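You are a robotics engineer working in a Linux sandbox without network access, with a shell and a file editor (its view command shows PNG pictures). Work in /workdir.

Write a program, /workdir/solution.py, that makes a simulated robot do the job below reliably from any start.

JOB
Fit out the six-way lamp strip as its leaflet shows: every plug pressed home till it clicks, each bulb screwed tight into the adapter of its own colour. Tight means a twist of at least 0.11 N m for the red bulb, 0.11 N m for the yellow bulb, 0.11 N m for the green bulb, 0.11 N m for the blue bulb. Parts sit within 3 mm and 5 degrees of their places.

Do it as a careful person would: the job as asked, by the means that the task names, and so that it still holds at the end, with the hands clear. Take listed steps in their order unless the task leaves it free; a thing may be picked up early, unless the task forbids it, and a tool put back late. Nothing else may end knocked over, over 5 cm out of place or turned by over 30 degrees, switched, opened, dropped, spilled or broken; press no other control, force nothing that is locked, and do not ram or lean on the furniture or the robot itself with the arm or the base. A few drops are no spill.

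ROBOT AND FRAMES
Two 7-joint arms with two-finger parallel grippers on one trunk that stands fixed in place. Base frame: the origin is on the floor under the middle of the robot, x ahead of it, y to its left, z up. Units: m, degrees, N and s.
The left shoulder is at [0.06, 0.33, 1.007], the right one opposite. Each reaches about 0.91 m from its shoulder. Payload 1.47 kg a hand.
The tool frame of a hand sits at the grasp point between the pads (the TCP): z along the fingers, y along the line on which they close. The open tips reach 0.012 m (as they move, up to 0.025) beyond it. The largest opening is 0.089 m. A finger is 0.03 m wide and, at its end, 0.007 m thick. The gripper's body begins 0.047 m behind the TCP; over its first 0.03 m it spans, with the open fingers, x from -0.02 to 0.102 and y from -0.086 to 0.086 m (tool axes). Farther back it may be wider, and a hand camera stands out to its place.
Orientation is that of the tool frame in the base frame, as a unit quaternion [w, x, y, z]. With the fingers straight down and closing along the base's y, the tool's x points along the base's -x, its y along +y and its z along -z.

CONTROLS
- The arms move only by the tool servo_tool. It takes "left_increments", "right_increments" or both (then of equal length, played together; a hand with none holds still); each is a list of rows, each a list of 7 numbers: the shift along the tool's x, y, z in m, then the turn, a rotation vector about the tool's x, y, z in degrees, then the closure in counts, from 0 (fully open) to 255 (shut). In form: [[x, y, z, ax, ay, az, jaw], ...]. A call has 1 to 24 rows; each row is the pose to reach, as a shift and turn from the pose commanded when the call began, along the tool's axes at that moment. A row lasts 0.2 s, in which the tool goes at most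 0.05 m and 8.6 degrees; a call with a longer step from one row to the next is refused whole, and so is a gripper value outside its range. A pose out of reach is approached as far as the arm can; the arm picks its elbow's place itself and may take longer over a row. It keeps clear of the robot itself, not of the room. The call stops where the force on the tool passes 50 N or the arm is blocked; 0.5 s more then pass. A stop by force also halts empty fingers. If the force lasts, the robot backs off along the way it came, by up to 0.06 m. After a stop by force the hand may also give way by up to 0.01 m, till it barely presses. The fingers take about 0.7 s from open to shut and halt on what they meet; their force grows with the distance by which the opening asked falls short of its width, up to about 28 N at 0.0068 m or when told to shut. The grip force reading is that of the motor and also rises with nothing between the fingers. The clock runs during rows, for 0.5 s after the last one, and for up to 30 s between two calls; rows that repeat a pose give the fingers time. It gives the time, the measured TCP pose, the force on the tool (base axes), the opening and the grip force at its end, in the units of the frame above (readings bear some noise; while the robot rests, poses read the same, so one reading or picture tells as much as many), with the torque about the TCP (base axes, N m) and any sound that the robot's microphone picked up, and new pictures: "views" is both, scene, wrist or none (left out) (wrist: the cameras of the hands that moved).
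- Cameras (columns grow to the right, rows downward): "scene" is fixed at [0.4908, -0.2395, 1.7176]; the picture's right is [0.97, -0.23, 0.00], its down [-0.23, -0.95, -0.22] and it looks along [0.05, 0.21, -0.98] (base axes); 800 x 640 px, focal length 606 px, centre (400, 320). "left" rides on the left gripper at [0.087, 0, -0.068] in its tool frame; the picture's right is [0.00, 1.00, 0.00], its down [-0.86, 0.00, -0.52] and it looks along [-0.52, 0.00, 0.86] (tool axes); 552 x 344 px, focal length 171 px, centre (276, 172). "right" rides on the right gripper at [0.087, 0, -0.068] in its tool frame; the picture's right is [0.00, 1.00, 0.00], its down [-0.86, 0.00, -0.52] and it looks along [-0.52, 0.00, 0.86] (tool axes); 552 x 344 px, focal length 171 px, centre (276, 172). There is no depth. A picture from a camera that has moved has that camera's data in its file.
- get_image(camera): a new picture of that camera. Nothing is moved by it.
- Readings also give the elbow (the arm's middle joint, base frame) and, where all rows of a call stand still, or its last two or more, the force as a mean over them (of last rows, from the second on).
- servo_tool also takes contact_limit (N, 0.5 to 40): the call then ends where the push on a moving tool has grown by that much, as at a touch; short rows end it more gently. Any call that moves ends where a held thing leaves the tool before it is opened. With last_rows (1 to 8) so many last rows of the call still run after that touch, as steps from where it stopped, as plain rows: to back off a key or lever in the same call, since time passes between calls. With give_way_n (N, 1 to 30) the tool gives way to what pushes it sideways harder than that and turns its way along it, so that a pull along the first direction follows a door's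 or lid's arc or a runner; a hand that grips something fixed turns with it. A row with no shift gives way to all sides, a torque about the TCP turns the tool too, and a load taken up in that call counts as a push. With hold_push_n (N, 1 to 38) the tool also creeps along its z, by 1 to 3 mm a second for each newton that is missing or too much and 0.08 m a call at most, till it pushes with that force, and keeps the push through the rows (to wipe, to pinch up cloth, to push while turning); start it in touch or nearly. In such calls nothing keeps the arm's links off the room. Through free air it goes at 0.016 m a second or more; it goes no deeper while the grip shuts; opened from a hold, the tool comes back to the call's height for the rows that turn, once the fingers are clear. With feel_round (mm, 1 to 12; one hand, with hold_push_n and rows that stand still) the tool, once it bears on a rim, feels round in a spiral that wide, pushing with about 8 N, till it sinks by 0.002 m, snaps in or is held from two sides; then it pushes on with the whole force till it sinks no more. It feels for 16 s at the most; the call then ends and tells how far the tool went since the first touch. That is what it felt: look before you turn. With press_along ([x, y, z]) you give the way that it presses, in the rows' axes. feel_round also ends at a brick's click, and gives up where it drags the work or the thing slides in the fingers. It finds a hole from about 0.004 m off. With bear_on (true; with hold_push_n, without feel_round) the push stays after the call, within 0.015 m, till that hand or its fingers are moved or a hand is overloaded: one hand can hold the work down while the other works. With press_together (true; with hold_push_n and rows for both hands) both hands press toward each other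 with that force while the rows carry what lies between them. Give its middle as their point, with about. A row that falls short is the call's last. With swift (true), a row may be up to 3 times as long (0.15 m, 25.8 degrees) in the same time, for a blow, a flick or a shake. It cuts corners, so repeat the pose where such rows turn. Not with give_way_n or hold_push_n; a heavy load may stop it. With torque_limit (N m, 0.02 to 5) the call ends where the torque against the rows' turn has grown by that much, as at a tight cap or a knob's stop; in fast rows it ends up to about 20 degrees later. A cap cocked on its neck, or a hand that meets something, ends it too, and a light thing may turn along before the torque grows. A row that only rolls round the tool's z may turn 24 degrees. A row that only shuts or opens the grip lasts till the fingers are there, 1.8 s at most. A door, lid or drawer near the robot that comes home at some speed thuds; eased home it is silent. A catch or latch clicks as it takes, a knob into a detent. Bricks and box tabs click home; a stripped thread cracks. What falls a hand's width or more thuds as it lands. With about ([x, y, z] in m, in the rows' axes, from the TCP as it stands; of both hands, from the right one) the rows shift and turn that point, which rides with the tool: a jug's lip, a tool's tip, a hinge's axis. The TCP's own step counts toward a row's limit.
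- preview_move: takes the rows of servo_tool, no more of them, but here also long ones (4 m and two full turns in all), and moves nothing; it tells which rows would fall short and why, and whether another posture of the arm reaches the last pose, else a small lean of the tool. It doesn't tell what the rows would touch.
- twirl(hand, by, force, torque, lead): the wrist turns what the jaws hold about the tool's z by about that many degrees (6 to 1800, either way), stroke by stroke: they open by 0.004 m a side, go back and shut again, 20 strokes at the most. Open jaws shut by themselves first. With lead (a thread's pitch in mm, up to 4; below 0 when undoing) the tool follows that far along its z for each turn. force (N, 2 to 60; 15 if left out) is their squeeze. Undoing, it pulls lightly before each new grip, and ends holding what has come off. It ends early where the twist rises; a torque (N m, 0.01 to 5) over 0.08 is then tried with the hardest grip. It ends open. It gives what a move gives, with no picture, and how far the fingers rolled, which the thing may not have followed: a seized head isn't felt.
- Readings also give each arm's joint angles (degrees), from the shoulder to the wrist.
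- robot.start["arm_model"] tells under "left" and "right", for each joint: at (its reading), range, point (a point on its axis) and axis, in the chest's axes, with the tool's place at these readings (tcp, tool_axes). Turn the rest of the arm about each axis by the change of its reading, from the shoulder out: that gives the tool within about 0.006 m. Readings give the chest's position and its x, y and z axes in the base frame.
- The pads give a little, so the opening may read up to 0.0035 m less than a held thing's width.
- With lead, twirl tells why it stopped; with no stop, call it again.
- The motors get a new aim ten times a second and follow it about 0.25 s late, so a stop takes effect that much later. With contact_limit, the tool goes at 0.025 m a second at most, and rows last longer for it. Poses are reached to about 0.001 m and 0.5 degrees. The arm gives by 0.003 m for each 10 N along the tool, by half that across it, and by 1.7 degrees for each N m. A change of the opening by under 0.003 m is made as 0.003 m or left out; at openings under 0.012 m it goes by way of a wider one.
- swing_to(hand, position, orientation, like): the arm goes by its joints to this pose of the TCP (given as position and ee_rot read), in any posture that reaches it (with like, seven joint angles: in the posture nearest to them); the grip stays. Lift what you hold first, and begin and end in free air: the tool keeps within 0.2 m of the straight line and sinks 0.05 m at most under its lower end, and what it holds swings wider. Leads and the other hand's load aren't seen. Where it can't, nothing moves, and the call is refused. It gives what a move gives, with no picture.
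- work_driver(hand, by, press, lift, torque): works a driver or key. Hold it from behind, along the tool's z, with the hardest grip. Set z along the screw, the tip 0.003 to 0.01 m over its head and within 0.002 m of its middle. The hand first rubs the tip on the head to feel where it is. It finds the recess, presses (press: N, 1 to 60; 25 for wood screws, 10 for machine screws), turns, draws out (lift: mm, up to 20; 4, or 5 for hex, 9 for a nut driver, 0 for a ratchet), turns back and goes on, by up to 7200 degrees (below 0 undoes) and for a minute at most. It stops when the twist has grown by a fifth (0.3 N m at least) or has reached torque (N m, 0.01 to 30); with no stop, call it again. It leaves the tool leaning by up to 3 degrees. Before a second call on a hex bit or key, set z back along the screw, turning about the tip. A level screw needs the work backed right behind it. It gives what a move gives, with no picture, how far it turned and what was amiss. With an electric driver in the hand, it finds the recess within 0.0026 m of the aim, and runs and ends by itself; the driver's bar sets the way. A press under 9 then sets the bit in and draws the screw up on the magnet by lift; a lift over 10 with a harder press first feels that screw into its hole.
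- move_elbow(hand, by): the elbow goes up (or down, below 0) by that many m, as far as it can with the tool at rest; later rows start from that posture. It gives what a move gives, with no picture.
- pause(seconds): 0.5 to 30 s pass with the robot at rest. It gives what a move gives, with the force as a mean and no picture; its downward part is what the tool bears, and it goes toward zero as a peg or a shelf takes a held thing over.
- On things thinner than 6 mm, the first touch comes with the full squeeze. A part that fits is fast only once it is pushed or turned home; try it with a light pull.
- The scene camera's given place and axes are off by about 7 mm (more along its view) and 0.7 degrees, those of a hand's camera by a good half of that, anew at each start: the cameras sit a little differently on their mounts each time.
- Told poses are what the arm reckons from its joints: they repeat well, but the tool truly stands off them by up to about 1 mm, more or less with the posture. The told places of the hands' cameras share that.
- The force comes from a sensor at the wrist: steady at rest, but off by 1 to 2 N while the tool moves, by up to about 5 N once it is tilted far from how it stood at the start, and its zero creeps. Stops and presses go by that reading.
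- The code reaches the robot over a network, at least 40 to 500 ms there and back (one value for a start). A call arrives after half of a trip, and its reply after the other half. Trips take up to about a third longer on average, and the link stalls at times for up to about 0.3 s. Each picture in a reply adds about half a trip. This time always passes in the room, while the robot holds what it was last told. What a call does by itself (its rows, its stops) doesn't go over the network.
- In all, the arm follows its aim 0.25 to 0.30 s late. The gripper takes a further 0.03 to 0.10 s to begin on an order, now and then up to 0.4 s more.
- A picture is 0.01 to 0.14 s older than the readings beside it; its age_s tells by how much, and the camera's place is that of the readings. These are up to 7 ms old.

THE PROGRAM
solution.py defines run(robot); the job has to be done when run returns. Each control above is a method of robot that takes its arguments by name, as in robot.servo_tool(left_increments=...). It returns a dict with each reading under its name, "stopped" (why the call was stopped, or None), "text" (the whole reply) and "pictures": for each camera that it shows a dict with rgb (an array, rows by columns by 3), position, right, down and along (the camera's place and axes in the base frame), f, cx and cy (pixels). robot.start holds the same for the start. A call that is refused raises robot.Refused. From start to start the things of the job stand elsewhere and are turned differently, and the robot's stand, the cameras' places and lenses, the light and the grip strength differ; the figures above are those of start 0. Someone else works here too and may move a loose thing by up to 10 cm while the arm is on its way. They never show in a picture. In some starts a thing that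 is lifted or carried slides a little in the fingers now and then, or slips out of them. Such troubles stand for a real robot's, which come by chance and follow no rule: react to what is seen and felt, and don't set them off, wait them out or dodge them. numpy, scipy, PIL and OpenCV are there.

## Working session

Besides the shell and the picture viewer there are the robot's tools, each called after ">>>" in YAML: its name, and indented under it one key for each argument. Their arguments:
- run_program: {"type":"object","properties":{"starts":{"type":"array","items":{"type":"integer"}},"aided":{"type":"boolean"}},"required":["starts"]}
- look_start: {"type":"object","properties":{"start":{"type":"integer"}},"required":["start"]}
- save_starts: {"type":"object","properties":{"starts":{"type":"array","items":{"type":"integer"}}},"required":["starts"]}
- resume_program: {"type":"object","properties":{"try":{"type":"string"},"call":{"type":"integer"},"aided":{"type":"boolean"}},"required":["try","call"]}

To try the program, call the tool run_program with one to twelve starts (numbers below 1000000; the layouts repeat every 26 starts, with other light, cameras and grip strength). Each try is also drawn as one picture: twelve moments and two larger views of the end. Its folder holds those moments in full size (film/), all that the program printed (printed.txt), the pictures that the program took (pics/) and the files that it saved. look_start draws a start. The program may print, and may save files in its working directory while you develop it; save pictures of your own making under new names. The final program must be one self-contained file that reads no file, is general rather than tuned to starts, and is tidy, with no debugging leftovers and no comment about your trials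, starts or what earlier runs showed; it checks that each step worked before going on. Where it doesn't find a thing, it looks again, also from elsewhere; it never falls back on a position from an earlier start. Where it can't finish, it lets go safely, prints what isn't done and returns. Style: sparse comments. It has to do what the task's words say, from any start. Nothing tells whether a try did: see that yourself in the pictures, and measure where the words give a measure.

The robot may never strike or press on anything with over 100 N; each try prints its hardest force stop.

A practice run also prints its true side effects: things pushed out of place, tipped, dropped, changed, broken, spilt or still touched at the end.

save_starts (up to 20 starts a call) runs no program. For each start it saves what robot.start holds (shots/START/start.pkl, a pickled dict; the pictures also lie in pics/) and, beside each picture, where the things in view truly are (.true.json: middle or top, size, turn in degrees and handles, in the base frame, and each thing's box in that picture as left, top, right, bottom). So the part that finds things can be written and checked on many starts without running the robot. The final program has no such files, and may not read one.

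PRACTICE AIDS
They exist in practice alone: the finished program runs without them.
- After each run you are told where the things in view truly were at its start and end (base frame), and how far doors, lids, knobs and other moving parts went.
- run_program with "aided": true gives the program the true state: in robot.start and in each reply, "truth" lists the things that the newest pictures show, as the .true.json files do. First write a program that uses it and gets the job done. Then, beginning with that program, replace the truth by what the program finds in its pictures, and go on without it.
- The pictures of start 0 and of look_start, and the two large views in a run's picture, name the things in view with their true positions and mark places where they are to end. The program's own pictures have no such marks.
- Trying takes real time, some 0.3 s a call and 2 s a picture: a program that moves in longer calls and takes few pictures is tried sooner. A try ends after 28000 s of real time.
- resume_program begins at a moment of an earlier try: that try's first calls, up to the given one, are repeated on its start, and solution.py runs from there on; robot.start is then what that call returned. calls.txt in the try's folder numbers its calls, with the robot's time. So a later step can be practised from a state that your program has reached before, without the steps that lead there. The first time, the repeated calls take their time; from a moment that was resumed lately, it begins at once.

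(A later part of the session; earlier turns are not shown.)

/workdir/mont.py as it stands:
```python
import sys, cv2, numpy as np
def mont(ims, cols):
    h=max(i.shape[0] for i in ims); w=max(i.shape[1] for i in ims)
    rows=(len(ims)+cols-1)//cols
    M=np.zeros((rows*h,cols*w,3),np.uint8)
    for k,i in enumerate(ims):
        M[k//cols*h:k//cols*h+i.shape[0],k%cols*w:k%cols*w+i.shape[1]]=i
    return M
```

View /workdir/shots/21/pics/000_scene.png

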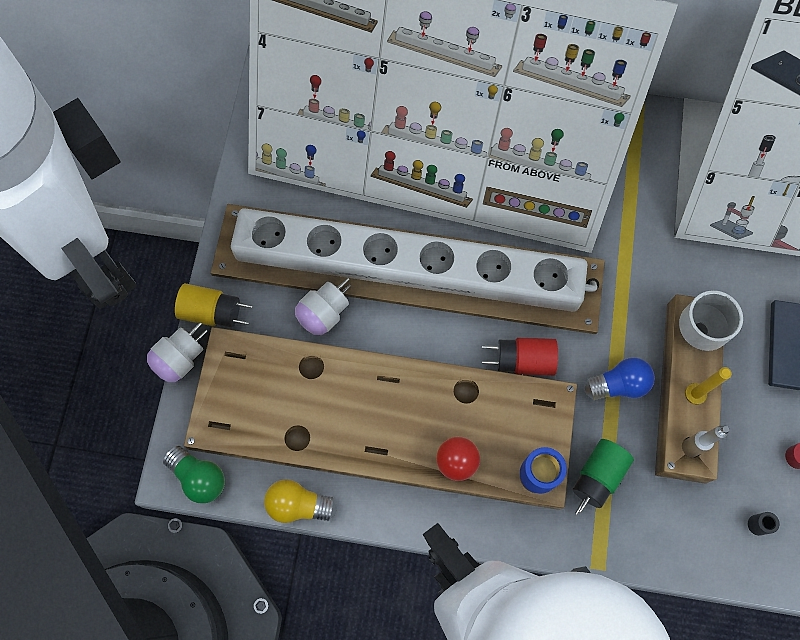

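```bash
cd /workdir
cat > solution.py <<'E'
import numpy as np, pickle
from scipy.spatial.transform import Rotation as Rot
def R_of(q): return Rot.from_quat([q[1],q[2],q[3],q[0]]).as_matrix()
def q_of(R):
    x,y,z,w=Rot.from_matrix(R).as_quat(); return [w,x,y,z]
def down(yaw,tilt=0):
    return Rot.from_euler('z',yaw,degrees=True).as_matrix()@np.diag([-1.,1,-1])@Rot.from_euler('y',tilt,degrees=True).as_matrix()
class B:
    def __init__(s,robot):
        s.r=robot; s.o=robot.start; s.cmd={h:s.pose(h) for h in('left','right')}; s.jaw={'left':0,'right':0}; s.log=[]
    def pose(s,h): return np.array(s.o[h+'_position']),R_of(s.o[h+'_ee_rot'])
    def go(s,h,p,R,jaw=None,views='none',**k):
        p0,R0=s.cmd[h]; p=np.array(p,float)
        if jaw is not None: s.jaw[h]=jaw
        d=R0.T@(p-p0); w=Rot.from_matrix(R0.T@R).as_rotvec(degrees=True)
        n=int(max(1,np.ceil(np.linalg.norm(d)/.04),np.ceil(np.linalg.norm(w)/8)))
        if n>24:
            s.go(h,(p0+p)/2,R0@Rot.from_rotvec(w/2,degrees=True).as_matrix()); return s.go(h,p,R,jaw,views,**k)
        rows=[list(d*i/n)+list(w*i/n)+[s.jaw[h]] for i in range(1,n+1)]
        s.o=s.r.servo_tool(**{h+'_increments':rows},views=views,**k); s.cmd[h]=(p,R)
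        pm,Rm=s.pose(h)
        print(h,'t',s.o['t'],'err',((pm-p)*1e3).round(1),Rot.from_matrix(Rm@R.T).as_rotvec(degrees=True).round(2),s.o['stopped'],s.o[h+'_joint angles'],s.o[h+'_finger_gap'],s.o[h+'_force'])
        if s.o['stopped']: s.cmd[h]=(pm,Rm)
    def shot(s,c,tag=''):
        o=s.r.get_image(camera=c); s.log.append((tag,c,o,{k:v for k,v in s.o.items() if k!='pictures'})); return o
def run(robot):
    b=B(robot)
    b.go('left',[.25,.5,1.1],down(30)); print(b.o['text'])
    b.go('right',[.25,-.55,1.1],down(-30))
    o=b.shot('scene'); print(o.keys()); print(o['text'])
    for p,yaw,t in [([.45,0,.95],45,0),([.56,.05,.87],45,0),([.62,-.02,.86],45,0),([.6,.05,.86],135,0),([.6,.05,.86],-45,0),([.5,-.05,.86],-45,0),([.5,-.05,.86],45,0),([.45,0,.86],135,0),([.55,-.2,.81],135,0),([.55,-.2,.81],45,0),([.64,-.14,.83],40,0),([.64,-.14,.83],-45,0),([.48,-.16,.81],-10,0),([.48,-.16,.81],80,0)]:
        b.go('right',p,down(yaw)); b.shot('right')
    b.go('right',[.45,-.1,1.0],down(0))
    for j in (0,60,120,180,255):
        b.go('right',[.45,-.1,1.0],down(0),jaw=j); b.go('right',[.45,-.1,1.0],down(0)); print(j,b.o['right_finger_gap'],b.o['right_finger_force'])
    b.go('right',[.45,-.1,1.0],down(0),jaw=110)
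    b.go('right',[.5,-.2,1.3],down(0,-45))
    b.go('right',[.55,-.2,1.35],down(0,-90)); b.shot('scene')
    Rh=down(0,-90)
    for a in (90,180):
        b.go('right',[.55,-.2,1.35],Rh@Rot.from_euler('z',a,degrees=True).as_matrix()); b.shot('scene')
    pickle.dump(b.log,open('log.pkl','wb'))
E
python3 -c "
from solution import *
print(down(0,-90).round(2), down(0,20).round(2))"
```

```text
[[-0.  0.  1.]
 [ 0.  1.  0.]
 [-1.  0. -0.]] [[-0.94  0.   -0.34]
 [ 0.    1.    0.  ]
 [ 0.34  0.   -0.94]]
```

>>> run_program:
  starts: [0]
  aided: true

```text
start 0: the program ran to its end; ended at 85 s after 50 calls; force stops 0; side effects: none; picture: runs/004_start0/film.png
truly, at the start (base frame, m): dome night light middle [0.647, -0.169, 0.753], turned 40.0 degrees; dome night light middle [0.364, 0.224, 0.753], turned -158.0 degrees; red bulb adapter middle [0.521, 0.11, 0.75], turned 142.0 degrees; yellow bulb adapter middle [0.499, 0.032, 0.777], turned -45.0 degrees; green bulb adapter middle [0.682, -0.123, 0.75], turned -34.0 degrees; blue bulb adapter middle [0.555, -0.209, 0.75], turned -49.0 degrees; red bulb middle [0.484, -0.158, 0.749], turned -105.0 degrees; yellow bulb middle [0.478, 0.146, 0.753], turned -142.0 degrees; green bulb middle [0.355, -0.014, 0.749], turned -14.0 degrees; blue bulb middle [0.597, 0.022, 0.749], turned 145.0 degrees; lamp strip leaflet middle [0.71, 0.263, 0.863], turned -45.0 degrees; stand post middle [0.714, -0.219, 0.8], turned -45.0 degrees; stopper rod middle [0.755, -0.178, 0.806], turned -45.0 degrees
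truly, at the end (base frame, m): dome night light middle [0.647, -0.169, 0.753], turned 40.0 degrees; dome night light middle [0.364, 0.224, 0.753], turned -158.0 degrees; red bulb adapter middle [0.521, 0.11, 0.75], turned 142.0 degrees; yellow bulb adapter middle [0.499, 0.032, 0.777], turned -45.0 degrees; green bulb adapter middle [0.682, -0.123, 0.75], turned -34.0 degrees; blue bulb adapter middle [0.555, -0.209, 0.75], turned -49.0 degrees; red bulb middle [0.484, -0.158, 0.749], turned -105.0 degrees; yellow bulb middle [0.478, 0.146, 0.753], turned -142.0 degrees; green bulb middle [0.355, -0.014, 0.749], turned -14.0 degrees; blue bulb middle [0.597, 0.022, 0.749], turned 145.0 degrees; lamp strip leaflet middle [0.71, 0.263, 0.863], turned -45.0 degrees; stopper rod middle [0.755, -0.178, 0.806], turned -45.0 degrees; stand post middle [0.714, -0.219, 0.8], turned -45.0 degrees; bean hopper middle [0.806, -0.127, 0.778], turned -45.0 degrees
 0.27 -139.51] None [175.3, -77.3, -90.6, 94.2, -77.4, 88.1, 58.8] 0.0888 [-0.4, -0.1, 0.1]
right t 56.0 err [-48.7 277.9  22.1] [  -0.29    0.34 -139.59] None [175.5, -78.8, -89.4, 93.7, -78.5, 89.6, -31.2] 0.0888 [-0.4, 0.1, 0.0]
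right t 58.8 err [ 14.3 202.6 -69.2] [   0.26    0.26 -101.2 ] None [175.4, -61.8, -93.0, 85.3, -61.6, 89.2, 1.0] 0.0888 [-0.2, 0.2, -0.1]
right t 60.0 err [ 14.2 202.6 -69.2] [   0.26    0.26 -101.2 ] None [175.3, -61.8, -93.0, 85.4, -61.7, 89.3, 1.0] 0.0888 [-0.3, 0.0, 0.0]
right t 61.2 err [ 14.2 202.6 -69.2] [   0.26    0.26 -101.2 ] None [175.3, -61.8, -93.0, 85.4, -61.7, 89.3, 1.0] 0.0888 [-0.3, 0.0, 0.1]
0 0.0888 0.0
right t 62.5 err [ 14.2 202.6 -69.2] [   0.26    0.26 -101.2 ] None [175.3, -61.8, -93.0, 85.4, -61.7, 89.3, 1.0] 0.068 [-0.3, 0.1, 0.1]
right t 63.7 err [ 14.2 202.6 -69.2] [   0.26    0.26 -101.2 ] None [175.3, -61.8, -93.0, 85.4, -61.7, 89.3, 1.0] 0.068 [-0.3, 0.1, 0.0]
60 0.068 0.1
right t 65.1 err [ 14.2 202.6 -69.2] [   0.26    0.26 -101.2 ] None [175.3, -61.8, -93.0, 85.4, -61.7, 89.3, 1.0] 0.0467 [-0.2, 0.0, 0.0]
right t 66.3 err [ 14.2 202.6 -69.2] [   0.26    0.26 -101.2 ] None [175.3, -61.8, -93.0, 85.4, -61.7, 89.3, 1.0] 0.0467 [-0.3, 0.0, 0.0]
120 0.0467 0.1
right t 67.7 err [ 14.2 202.6 -69.2] [   0.26    0.26 -101.2 ] None [175.3, -61.8, -93.0, 85.4, -61.7, 89.3, 1.0] 0.0259 [-0.2, 0.0, 0.0]
right t 68.9 err [ 14.2 202.6 -69.2] [   0.26    0.26 -101.2 ] None [175.3, -61.8, -93.0, 85.4, -61.7, 89.3, 1.0] 0.0259 [-0.2, 0.0, 0.0]
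180 0.0259 0.0
right t 70.5 err [ 14.2 202.6 -69.2] [   0.26    0.26 -101.2 ] None [175.3, -61.8, -93.0, 85.4, -61.7, 89.3, 1.0] 0.0 [-0.2, 0.0, -0.1]
right t 71.7 err [ 14.2 202.6 -69.2] [   0.26    0.26 -101.2 ] None [175.3, -61.8, -93.0, 85.4, -61.7, 89.3, 1.0] 0.0 [-0.3, 0.1, 0.2]
255 0.0 22.9
right t 73.2 err [ 14.2 202.6 -69.2] [   0.26    0.26 -101.2 ] None [175.3, -61.8, -93.0, 85.4, -61.7, 89.3, 1.0] 0.05 [-0.3, 0.1, 0.0]
right t 74.4 err [ -36.   301.8 -367.8] [ 39.76  32.7  -95.28] None [175.1, -62.6, -91.9, 85.4, -62.6, 90.1, 1.3] 0.05 [-0.2, -0.3, 0.0]
right t 75.6 err [ -86.1  301.8 -417.8] [ 77.69  63.86 -77.29] None [175.2, -62.6, -91.9, 85.4, -62.5, 90.1, 1.3] 0.05 [-0.3, -0.3, 0.0]
right t 79.8 err [ -85.8  301.8 -417.3] [ 77.49  63.87 -77.78] None [175.4, -61.7, -92.9, 85.0, -61.3, 89.7, 91.0] 0.05 [0.0, -0.2, 0.0]
right t 84.0 err [ -84.9  301.7 -417.5] [ 74.04  66.5  -73.64] None [175.4, -59.8, -94.8, 85.3, -59.5, 88.0, 175.2] 0.05 [-0.3, -0.2, -0.2]
```

```bash
cd /workdir; ls runs/004_start0 runs/004_start0/pics | head -70; cut -c1-220 runs/004_start0/printed.txt | head -60; head -20 runs/004_start0/calls.txt | cut -c1-200
```

```text
runs/004_start0:
calls.txt
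film
film.png
log.pkl
pics
printed.txt
solution.py

runs/004_start0/pics:
000_left.json
000_left.png
000_right.json
000_right.png
000_scene.json
000_scene.png
004_scene.json
004_scene.png
007_right.json
007_right.png
009_right.json
009_right.png
012_right.json
012_right.png
014_right.json
014_right.png
017_right.json
017_right.png
019_right.json
019_right.png
022_right.json
022_right.png
024_right.json
024_right.png
027_right.json
027_right.png
029_right.json
029_right.png
032_right.json
032_right.png
034_right.json
034_right.png
037_right.json
037_right.png
039_right.json
039_right.png
058_scene.json
058_scene.png
060_scene.json
060_scene.png
062_scene.json
062_scene.png
left t 3.0 err [-0.3  0.5  0.1] [-0.3  -0.2  -0.09] None [20.4, -57.8, -31.9, 128.5, -27.0, 103.1, -154.7] 0.0888 [0.1, -0.1, -0.2]
t: 3.0
left_position: [0.2497, 0.5005, 1.1001]
left_ee_rot: [0.001, -0.258, 0.966, -0.003]
left_force: [0.1, -0.1, -0.2]
left_wrist_torque: [0.01, 0.01, -0.01]
left_finger_gap: 0.0888
left_finger_force: 0.1
left_joint angles: [20.4, -57.8, -31.9, 128.5, -27.0, 103.1, -154.7]
left_elbow: [-0.1399, 0.4342, 1.201]
right_position: [0.4202, -0.1939, 1.054]
right_ee_rot: [-0.002, 0.002, 1.0, 0.001]
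right_force: [0.1, -0.3, 0.3]
right_wrist_torque: [0.05, 0.01, -0.01]
right_finger_gap: 0.0888
right_finger_force: 0.0
right_joint angles: [65.7, -23.6, -37.1, 120.4, -14.0, 79.3, -146.1]
right_elbow: [0.056, -0.415, 1.2919]
left joints allow a turn about the tool's z of: [80.0, -360.0]
chest position: [0.0, 0.0, 1.0069]
chest axes: [[1.0, 0.0001, 0.0], [-0.0001, 1.0, 0.0], [0.0, 0.0, 1.0]]
right t 6.7 err [0.4 0.7 0.9] [-0.08  0.14 -0.02] None [32.2, -62.6, -39.6, 122.8, -36.9, 109.1, -152.3] 0.0888 [0.0, -0.1, 0.0]
dict_keys(['stopped', 'text', 'taken', 'truth', 'pictures'])
taken
right t 12.6 err [-0.8  0.   0. ] [-0.09  0.21 -0.23] None [155.4, -25.3, -105.6, 108.0, -26.3, 67.4, -165.7] 0.0888 [-0.1, -0.2, 0.1]
right t 15.8 err [-0.2 -0.7  0.1] [-0.19  0.17  0.03] None [174.6, -60.1, -109.1, 79.0, -56.4, 79.6, -159.7] 0.0888 [-0.1, 0.1, -0.1]
right t 18.9 err [-1.   1.2 -0.9] [-0.19  0.17  0.03] None [169.1, -62.6, -110.0, 75.2, -57.9, 80.1, -168.6] 0.0888 [-0.1, -0.2, -0.2]
right t 20.9 err [ 15.6 -58.5  -1. ] [ 3.000e-02  3.900e-01 -7.761e+01] None [168.0, -81.8, -84.8, 73.1, -83.2, 97.3, -175.5] 0.0888 [-0.4, 0.3, -0.2]
right t 27.0 err [ 17.  -59.9  -0.6] [-2.800e-01 -2.000e-02 -7.787e+01] None [167.9, -77.1, -90.8, 73.1, -77.4, 93.1, 4.1] 0.0888 [-0.1, -0.1, 0.1]
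right t 29.4 err [ -2.  115.9  -0.5] [ -0.14  -0.34 -77.77] None [169.4, -75.8, -88.7, 90.0, -76.0, 91.5, 22.5] 0.0888 [0.1, -0.4, 0.1]
right t 33.5 err [ -2.3 116.2  -1.2] [ -0.3    0.41 -77.77] None [169.7, -80.4, -84.6, 89.5, -79.9, 95.4, -67.1] 0.0888 [0.1, -0.2, -0.2]
right t 36.3 err [64.8 89.7 -0.5] [  -0.     -0.   -130.76] None [175.4, -73.9, -92.7, 81.6, -73.7, 89.7, -107.6] 0.0888 [0.0, -0.3, 0.3]
right t 39.5 err [-173.2  323.7   17.5] [ 1.3000e-01 -6.0000e-02 -1.3087e+02] None [175.3, -74.2, -92.1, 101.7, -75.0, 84.8, -88.1] 0.0888 [0.0, -0.2, 0.1]
right t 43.4 err [-173.2  323.5   17.8] [ 8.0000e-02  1.9000e-01 -1.3119e+02] None [175.3, -70.9, -94.5, 102.0, -72.1, 81.8, 1.5] 0.0888 [-0.3, -0.1, -0.1]
right t 45.6 err [-277.6  155.2   17.4] [ 9.0000e-02  1.8000e-01 -1.3113e+02] None [152.5, -68.4, -86.2, 123.0, -69.7, 81.3, 5.9] 0.0888 [-0.5, -0.4, -0.2]
right t 49.5 err [-276.9  156.4   17.3] [-1.3000e-01  6.0000e-02 -1.3122e+02] None [152.4, -57.3, -90.7, 123.5, -62.0, 72.1, 87.4] 0.0888 [-0.2, -0.4, 0.0]
right t 52.0 err [-49.1 278.2  22.4] [   0.32    0.27 -139.51] None [175.3, -77.3, -90.6, 94.2, -77.4, 88.1, 58.8] 0.0888 [-0.4, -0.1, 0.1]
right t 56.0 err [-48.7 277.9  22.1] [  -0.29    0.34 -139.59] None [175.5, -78.8, -89.4, 93.7, -78.5, 89.6, -31.2] 0.0888 [-0.4, 0.1, 0.0]
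right t 58.8 err [ 14.3 202.6 -69.2] [   0.26    0.26 -101.2 ] None [175.4, -61.8, -93.0, 85.3, -61.6, 89.2, 1.0] 0.0888 [-0.2, 0.2, -0.1]
right t 60.0 err [ 14.2 202.6 -69.2] [   0.26    0.26 -101.2 ] None [175.3, -61.8, -93.0, 85.4, -61.7, 89.3, 1.0] 0.0888 [-0.3, 0.0, 0.0]
right t 61.2 err [ 14.2 202.6 -69.2] [   0.26    0.26 -101.2 ] None [175.3, -61.8, -93.0, 85.4, -61.7, 89.3, 1.0] 0.0888 [-0.3, 0.0, 0.1]
0 0.0888 0.0
right t 62.5 err [ 14.2 202.6 -69.2] [   0.26    0.26 -101.2 ] None [175.3, -61.8, -93.0, 85.4, -61.7, 89.3, 1.0] 0.068 [-0.3, 0.1, 0.1]
right t 63.7 err [ 14.2 202.6 -69.2] [   0.26    0.26 -101.2 ] None [175.3, -61.8, -93.0, 85.4, -61.7, 89.3, 1.0] 0.068 [-0.3, 0.1, 0.0]
60 0.068 0.1
right t 65.1 err [ 14.2 202.6 -69.2] [   0.26    0.26 -101.2 ] None [175.3, -61.8, -93.0, 85.4, -61.7, 89.3, 1.0] 0.0467 [-0.2, 0.0, 0.0]
right t 66.3 err [ 14.2 202.6 -69.2] [   0.26    0.26 -101.2 ] None [175.3, -61.8, -93.0, 85.4, -61.7, 89.3, 1.0] 0.0467 [-0.3, 0.0, 0.0]
120 0.0467 0.1
right t 67.7 err [ 14.2 202.6 -69.2] [   0.26    0.26 -101.2 ] None [175.3, -61.8, -93.0, 85.4, -61.7, 89.3, 1.0] 0.0259 [-0.2, 0.0, 0.0]
right t 68.9 err [ 14.2 202.6 -69.2] [   0.26    0.26 -101.2 ] None [175.3, -61.8, -93.0, 85.4, -61.7, 89.3, 1.0] 0.0259 [-0.2, 0.0, 0.0]
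180 0.0259 0.0
right t 70.5 err [ 14.2 202.6 -69.2] [   0.26    0.26 -101.2 ] None [175.3, -61.8, -93.0, 85.4, -61.7, 89.3, 1.0] 0.0 [-0.2, 0.0, -0.1]
right t 71.7 err [ 14.2 202.6 -69.2] [   0.26    0.26 -101.2 ] None [175.3, -61.8, -93.0, 85.4, -61.7, 89.3, 1.0] 0.0 [-0.3, 0.1, 0.2]
255 0.0 22.9
right t 73.2 err [ 14.2 202.6 -69.2] [   0.26    0.26 -101.2 ] None [175.3, -61.8, -93.0, 85.4, -61.7, 89.3, 1.0] 0.05 [-0.3, 0.1, 0.0]
right t 74.4 err [ -36.   301.8 -367.8] [ 39.76  32.7  -95.28] None [175.1, -62.6, -91.9, 85.4, -62.6, 90.1, 1.3] 0.05 [-0.2, -0.3, 0.0]
right t 75.6 err [ -86.1  301.8 -417.8] [ 77.69  63.86 -77.29] None [175.2, -62.6, -91.9, 85.4, -62.5, 90.1, 1.3] 0.05 [-0.3, -0.3, 0.0]
right t 79.8 err [ -85.8  301.8 -417.3] [ 77.49  63.87 -77.78] None [175.4, -61.7, -92.9, 85.0, -61.3, 89.7, 91.0] 0.05 [0.0, -0.2, 0.0]
right t 84.0 err [ -84.9  301.7 -417.5] [ 74.04  66.5  -73.64] None [175.4, -59.8, -94.8, 85.3, -59.5, 88.0, 175.2] 0.05 [-0.3, -0.2, -0.2]
1 3.0 s servo_tool
2 6.7 s servo_tool
3 7.1 s get_image
4 12.6 s servo_tool
5 13.0 s get_image
6 15.8 s servo_tool
7 16.2 s get_image
8 18.9 s servo_tool
9 19.3 s get_image
10 20.9 s servo_tool
11 21.3 s get_image
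12 27.0 s servo_tool
13 27.4 s get_image
14 29.4 s servo_tool
15 29.8 s get_image
16 33.5 s servo_tool
17 33.9 s get_image
18 36.3 s servo_tool
19 36.8 s get_image
20 39.5 s servo_tool
```

```bash
cd /workdir; python3 -c "
import cv2,glob
from mont import mont
fs=sorted(glob.glob('runs/004_start0/pics/0[0-3]*_right.png'))[1:]
ims=[cv2.resize(cv2.imread(f),None,fx=1.7,fy=1.7,interpolation=cv2.INTER_CUBIC) for f in fs]
cv2.imwrite('tmp/a.png',mont([ims[i] for i in (0,1,2,3,5,6)],2))
import pickle
L=pickle.load(open('runs/004_start0/log.pkl','rb'))
print(L[1][2]['truth'][:3], L[1][2]['taken'], L[1][3].keys())
"
```

```text
[{'name': 'dome night light', 'centre': [0.647, -0.169, 0.753], 'size': [0.047, 0.047, 0.073], 'yaw': 40.0, 'tilt': 90, 'foot_top_z': [0.72, 0.786]}, {'name': 'dome night light', 'centre': [0.364, 0.224, 0.753], 'size': [0.047, 0.047, 0.073], 'yaw': -158.0, 'tilt': 90, 'foot_top_z': [0.73, 0.777]}, {'name': 'red bulb adapter', 'centre': [0.521, 0.11, 0.75], 'size': [0.041, 0.041, 0.081], 'yaw': 142.0, 'tilt': 90, 'foot_top_z': [0.726, 0.775]}]  dict_keys(['stopped', 'text', 't', 'left_position', 'left_ee_rot', 'left_force', 'left_wrist_torque', 'left_finger_gap', 'left_finger_force', 'left_joint angles', 'left_elbow', 'right_position', 'right_ee_rot', 'right_force', 'right_wrist_torque', 'right_finger_gap', 'right_finger_force', 'right_joint angles', 'right_elbow', "right joints allow a turn about the tool's z of", 'chest position', 'chest axes', 'truth'])
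```

View /workdir/tmp/a.png

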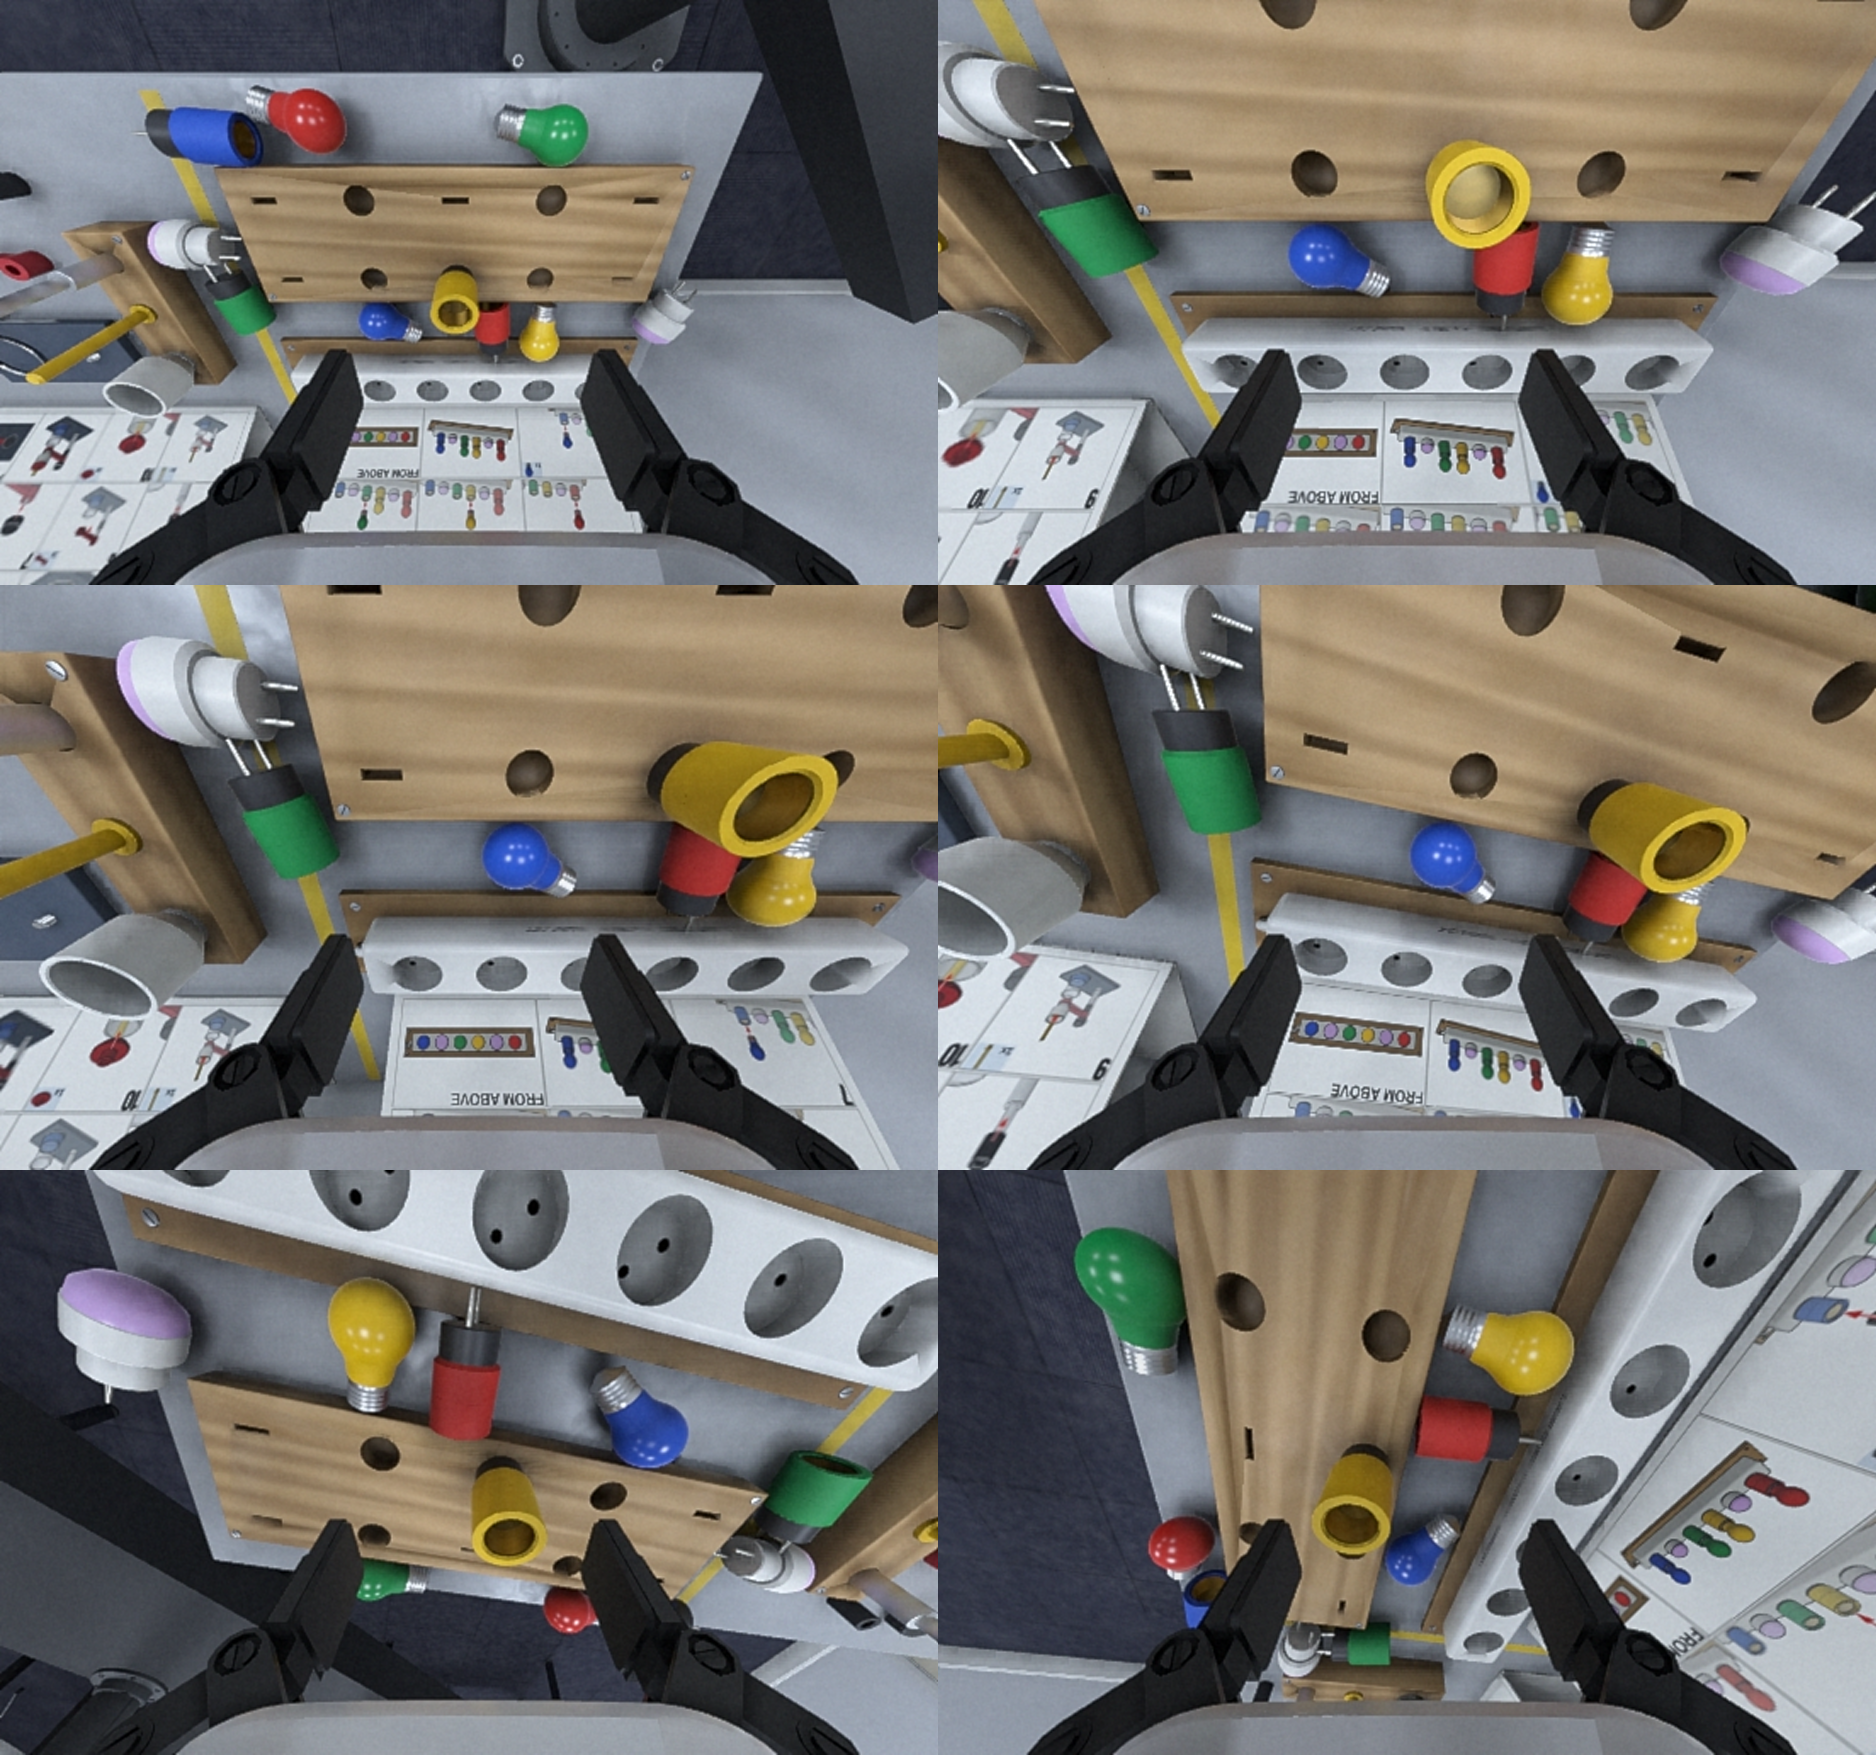

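```bash
cd /workdir; mkdir -p exp; cat > exp/base.py <<'E'
import numpy as np, pickle
from scipy.spatial.transform import Rotation as Rot
def R_of(q): return Rot.from_quat([q[1],q[2],q[3],q[0]]).as_matrix()
def q_of(R):
    x,y,z,w=Rot.from_matrix(R).as_quat(); return [float(w),float(x),float(y),float(z)]
def rot(ax,a): return Rot.from_euler(ax,a,degrees=True).as_matrix()
def down(yaw,tilt=0): return rot('z',yaw)@np.diag([-1.,1,-1])@rot('y',tilt)
class Kin:
    def __init__(s,start,h):
        m=start['arm_model'][h]; C=np.array(start['chest position'])
        s.at=np.radians(m['at']); s.lo,s.hi=np.radians(m['range']).T
        s.pt=np.array(m['point'])+C; s.ax=np.array(m['axis']); s.ax/=np.linalg.norm(s.ax,axis=1)[:,None]
        s.p=np.array(m['tcp'])+C; s.R=Rot.from_matrix(np.array(m['tool_axes']).T).as_matrix()
        s.K=np.array([[[0,-z,y],[z,0,-x],[-y,x,0]] for x,y,z in s.ax]); s.K2=s.K@s.K
    def fk(s,q):
        q=np.atleast_2d(q); n=len(q); R=np.tile(np.eye(3),(n,1,1)); t=np.zeros((n,3)); P=[];A=[]
        for i in range(7):
            d=(q[:,i]-s.at[i])[:,None,None]; p=R@s.pt[i]+t; P.append(p); A.append(R@s.ax[i])
            R=R@(np.eye(3)+np.sin(d)*s.K[i]+(1-np.cos(d))*s.K2[i]); t=p-R@s.pt[i]
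        return R@s.p+t,R@s.R,np.stack(P,1),np.stack(A,1)
    def ik(s,p,R,q,it=60):
        q=np.atleast_2d(q).copy()
        for _ in range(it):
            tp,tR,P,A=s.fk(q); e=np.c_[(p-tp)*4,Rot.from_matrix(R@tR.transpose(0,2,1)).as_rotvec()]
            J=np.concatenate([np.cross(A,tp[:,None]-P)*4,A],2)
            dq=(J@np.linalg.solve(J.transpose(0,2,1)@J+.003*np.eye(6),e[...,None]))[...,0]
            q=np.clip(q+dq/np.maximum(1,np.abs(dq).max(1)/.4)[:,None],s.lo+.1,s.hi-.1)
        return q,np.linalg.norm(e,axis=1)<2e-3
class B:
    def __init__(s,robot,model=None):
        s.r=robot; s.o=robot.start; s.cmd={h:s.pose(h) for h in('left','right')}; s.jaw={h:s.cnt(s.o[h+'_finger_gap']) for h in s.cmd}; s.log=[]
        s.k={h:Kin(model or robot.start,h) for h in s.cmd}
    def cnt(s,gap): return float(np.clip(255*(1-gap/.0888),0,255))
    def pose(s,h): return np.array(s.o[h+'_position']),R_of(s.o[h+'_ee_rot'])
    def q(s,h): return np.radians(s.o[h+'_joint angles'])
    def rep(s,h,p,R,tag):
        pm,Rm=s.pose(h)
        print(tag,h[0],'t',s.o['t'],'e',((pm-p)*1e3).round(1),Rot.from_matrix(Rm@R.T).as_rotvec(degrees=True).round(1),s.o['stopped'],np.round(s.o[h+'_joint angles']).astype(int),s.o[h+'_finger_gap'],s.o[h+'_force'],s.o[h+'_wrist_torque'],
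          [l for l in s.o['text'].split('\n') if not l.startswith(('t:','left','right','chest'))])
        s.cmd[h]=(pm,Rm) if s.o['stopped'] or np.linalg.norm(pm-p)>.004 else (p,R)
    def go(s,h,p,R,jaw=None,views='none',step=.04,n=1,**k):
        p0,R0=s.cmd[h]; p=np.array(p,float)
        if jaw is not None: s.jaw[h]=jaw
        d=R0.T@(p-p0); w=Rot.from_matrix(R0.T@R).as_rotvec(degrees=True)
        n=int(max(n,np.ceil(np.linalg.norm(d)/step),np.ceil(np.linalg.norm(w)/8)))
        rows=[list(d*i/n)+list(w*i/n)+[s.jaw[h]] for i in range(1,n+1)]
        s.o=s.r.servo_tool(**{h+'_increments':rows},views=views,**k); s.rep(h,p,R,'go')
    def grip(s,h,gap):
        s.go(h,*s.cmd[h],jaw=s.cnt(gap))
    def best(s,h,p,R):
        k=s.k[h]; sg=1 if h=='right' else -1; az=np.arctan2(p[1]-k.pt[0,1],p[0]-k.pt[0,0])
        rg=np.random.default_rng(0); q=np.array([sg*az,.2,0,1.3,0,1.2,0])+rg.uniform(-1,1,(80,7))*[.6,.4,.6,.4,2.6,.6,2.8]
        q,ok=k.ik(p,R,q)
        c=np.abs(q[:,2])*1.5+np.abs(q[:,0]-sg*az)*.5+3*(q[:,5]<.3)+.1*np.abs(q-s.q(h)).sum(1)+3*np.maximum(0,np.abs(q[:,[4,6]])-2.6).sum(1)+99*~ok
        return q[c.argmin()],c.min()
    def swing(s,h,p,R,like=None):
        p=np.array(p,float); q,c=s.best(h,p,R) if like is None else (like,0)
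        print('  like',np.degrees(q).round(),round(c,1))
        try: s.o=s.r.swing_to(hand=h,position=list(p),orientation=q_of(R),like=list(np.degrees(q)))
        except s.r.Refused as e: print('REFUSED',e); return False
        s.rep(h,p,R,'sw'); return True
    def shot(s,c,tag=''):
        o=s.r.get_image(camera=c); s.log.append((tag,c,o,{k:v for k,v in s.o.items() if k!='pictures'})); return o
    def save(s): pickle.dump(s.log,open('log.pkl','wb'))
E
cat > exp/e2.py <<'E'
def run(robot):
    b=B(robot)
    b.swing('left',[.25,.55,1.1],down(30))
    O=np.array([.465,.003,0]); U=np.array([.7071,-.7071,0]); V=np.array([.7071,.7071,0])
    def look(u,v,z,yaw,tilt=0,tag=''):
        R=down(yaw,tilt); p=O+u*U+v*V+[0,0,z]-R@[.087,0,-.068]
        if b.swing('right',p,R): b.shot('right',tag)
    look(0,.05,1.05,45,25); look(0,.05,1.05,-135,25)
    for u in(-.13,0,.13):
        look(u,.17,.94,-135,15); look(u,0,.94,-135,15)
    look(0,.12,.94,-45,15); look(.1,.12,.94,-45,15); look(0,.12,.94,135,15); look(.1,.1,.96,45,15); look(-.1,.1,.96,45,15)
    b.swing('right',[.5,-.1,1.0],down(0))
    # gripper shape
    b.grip('right',.052)
    Rh=down(-90,90)
    b.swing('right',[.45,-.05,1.1],Rh)
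    b.swing('left',[.55,-.12,1.3],down(180,25)); b.shot('left','grip')
    b.swing('left',[.25,.55,1.1],down(30))
    b.swing('right',[.5,-.1,1.3],Rh); b.shot('scene','grip')
    b.swing('right',[.5,-.1,1.3],Rh@rot('z',90)); b.shot('scene','grip')
    b.grip('right',.0888); b.shot('scene','grip')
    b.save()
E
cat exp/base.py exp/e2.py > solution.py; python3 -c "
from solution import *
import time
st=pickle.load(open('shots/0/start.pkl','rb'))
L=pickle.load(open('runs/004_start0/log.pkl','rb'))
k=Kin(st,'right')
for l in L[::3]:
    o=l[3]; p,R,P,A=k.fk(np.radians(o['right_joint angles'])); print(((p[0]-o['right_position'])*1e3).round(1), Rot.from_matrix(R[0]@R_of(o['right_ee_rot']).T).as_rotvec(degrees=True).round(2))
print(down(-90,90).round(2), down(45,25)@[-.52,0,.86])
class X: start=st
b=B(X)
t=time.time(); print(np.degrees(b.best('right',np.array([.45,-.05,1.1]),down(-90,90))[0]).round(),time.time()-t)
print(np.degrees(b.best('left',np.array([.55,-.12,1.3]),down(180,25))[0]).round())
"
```

```text
[0.1 0.  0.1] [-0.04 -0.04 -0.04]
[ 0.1 -0.1 -0.2] [0.02 0.   0.03]
[-0.2  0.2 -0.1] [ 0.03  0.01 -0.01]
[-0.2  0.3 -0. ] [0.06 0.02 0.01]
[-0.8  0.3  0. ] [0.04 0.02 0.01]
[-0.8  0.6 -0. ] [0.01 0.02 0.14]
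[[-0.  1. -0.]
 [ 0.  0.  1.]
 [ 1.  0. -0.]] [ 0.07624615  0.07624615 -0.99918619]
[   6.   -7.    0.  136.   94.   86. -129.] 0.024783611297607422
[ 51.  35.   0.  26. -20.  98.  43.]
```

>>> run_program:
  starts: [0]
  aided: true

```text
start 0: the program ran to its end; ended at 66 s after 36 calls; force stops 0; side effects: none; picture: runs/005_start0/film.png
truly, at the start (base frame, m): dome night light middle [0.647, -0.169, 0.753], turned 40.0 degrees; dome night light middle [0.364, 0.224, 0.753], turned -158.0 degrees; red bulb adapter middle [0.521, 0.11, 0.75], turned 142.0 degrees; yellow bulb adapter middle [0.499, 0.032, 0.777], turned -45.0 degrees; green bulb adapter middle [0.682, -0.123, 0.75], turned -34.0 degrees; blue bulb adapter middle [0.555, -0.209, 0.75], turned -49.0 degrees; red bulb middle [0.484, -0.158, 0.749], turned -105.0 degrees; yellow bulb middle [0.478, 0.146, 0.753], turned -142.0 degrees; green bulb middle [0.355, -0.014, 0.749], turned -14.0 degrees; blue bulb middle [0.597, 0.022, 0.749], turned 145.0 degrees; lamp strip leaflet middle [0.71, 0.263, 0.863], turned -45.0 degrees; stand post middle [0.714, -0.219, 0.8], turned -45.0 degrees; stopper rod middle [0.755, -0.178, 0.806], turned -45.0 degrees
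truly, at the end (base frame, m): dome night light middle [0.647, -0.169, 0.753], turned 40.0 degrees; dome night light middle [0.364, 0.224, 0.753], turned -158.0 degrees; red bulb adapter middle [0.521, 0.11, 0.75], turned 142.0 degrees; yellow bulb adapter middle [0.499, 0.032, 0.777], turned -45.0 degrees; green bulb adapter middle [0.682, -0.123, 0.75], turned -34.0 degrees; yellow bulb middle [0.478, 0.146, 0.753], turned -142.0 degrees; green bulb middle [0.355, -0.014, 0.749], turned -14.0 degrees; blue bulb middle [0.597, 0.022, 0.749], turned 145.0 degrees
 [0.  0.2 0.1] None [ 36   1   3 143   5  22 -11] 0.0888 [-0.2, 0.0, -0.9] [0.02, -0.05, 0.0] []
  like [ 28.  32.  -0.  96.   7.  37. -22.] 0.2
sw r t 27.7 e [0.2 0.5 0.1] [ 0.1  0.1 -0.2] None [ 27  32   1  96   6  37 -22] 0.0888 [-0.5, 0.1, -0.3] [0.02, -0.1, -0.02] []
  like [ 22.   6.  -0. 135.  13.  25. -34.] 0.2
sw r t 30.2 e [-0.8 -0.8  0.2] [0.2 0.  0.2] None [ 19   6   3 135  13  26 -34] 0.0888 [0.0, -0.2, -0.9] [0.04, -0.03, -0.01] []
  like [  29.   46.    1.   69.   15.   70. -111.] 0.5
sw r t 33.6 e [-0.8  0.2 -0.2] [-0.1 -0.2 -0.1] None [  29   46    1   69   14   69 -110] 0.0888 [-0.6, 0.3, 0.0] [-0.04, -0.1, -0.01] []
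  like [  22.   57.   -0.   49.   14.   80. -117.] 0.1
sw r t 35.8 e [-0.1  0.2  0.9] [ 0.2  0.1 -0.1] None [  21   57    1   49   13   80 -116] 0.0888 [-0.7, 0.4, 0.3] [-0.07, -0.12, 0.0] []
  like [ 51.  42.  -0.  77. -17.  64. 104.] 0.6
sw r t 42.0 e [-0.3 -0.1  0.5] [ 0.   0.  -0.2] None [ 52  42  -2  77 -15  64 103] 0.0888 [0.4, -0.8, 0.2] [0.12, 0.05, 0.01] []
  like [ 34.  62.  -0.  38.  -3.  93. 169.] 100.4
REFUSED it found no way there; nothing moved
  like [ 50.  68.  -5.  26.   5.  99. 169.] 100.6
REFUSED it found no way there; nothing moved
  like [  26.    4.    2.  107.   -0.   69. -152.] 0.9
sw r t 49.9 e [-0.2 -0.3  0. ] [ 0.2 -0.1  0.1] None [  23    4    5  107    0   69 -152] 0.0888 [-0.3, -0.1, 0.2] [0.01, -0.06, -0.01] []
go r t 51.4 e [-0.1 -0.1  0.5] [ 0.2 -0.2  0. ] None [  23    4    5  107    0   69 -152] 0.0521 [-0.3, -0.3, 0.1] [0.04, -0.06, -0.01] []
  like [   6.   -7.    0.  136.   94.   86. -129.] 0.6
sw r t 54.4 e [ 0.2 -0.4  0.7] [ 0.  -0.1  0.1] None [  12   -7   -6  136   93   85 -129] 0.0521 [-1.3, 2.4, -1.3] [0.19, -0.01, -0.21] []
  like [ 51.  35.   0.  26. -20.  98.  43.] 99.8
REFUSED it found no way there; nothing moved
  like [-51. -36.   1. 127.   1.  89. 160.] 0.6
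sw l t 56.6 e [-0.1  0.3 -0.1] [-0.   0.1 -0.1] None [-51 -36   1 127   1  89 160] 0.0888 [0.2, 0.0, -0.1] [0.0, 0.03, -0.01] []
  like [  -3.   -7.    0.  108.   89.   93. -101.] 0.4
sw r t 59.2 e [ 0.3  0.1 -0.1] [0.  0.  0.2] None [   0   -7   -3  108   89   92 -101] 0.0521 [-1.4, 2.2, -1.5] [0.22, -0.01, -0.22] []
  like [ -2.  -7.  -0. 108.  89.  93. -11.] 0.4
sw r t 62.8 e [ 0.   0.  -0.4] [-0.2 -0.2  0.2] None [  1  -7  -3 108  89  92 -11] 0.0521 [-1.5, 2.2, -1.4] [0.21, -0.01, -0.22] []
go r t 64.9 e [-0.1  0.  -0.4] [0.2 0.2 0.2] None [  1  -7  -3 108  89  92 -11] 0.0888 [-1.4, 2.5, -1.3] [0.19, -0.01, -0.21] []
```

```bash
cd /workdir; python3 -c "
import cv2,glob,pickle
from mont import mont
L=pickle.load(open('runs/005_start0/log.pkl','rb'))
ims=[l[2]['pictures']['scene']['rgb'][...,::-1] for l in L if l[1]=='scene']
cv2.imwrite('tmp/b.png',mont(ims[:3],3))
ims=[l[2]['pictures']['right']['rgb'][...,::-1] for l in L if l[1]=='right']
print(len(ims))
cv2.imwrite('tmp/a.png',mont(ims,3))
"
```

```text
10
```

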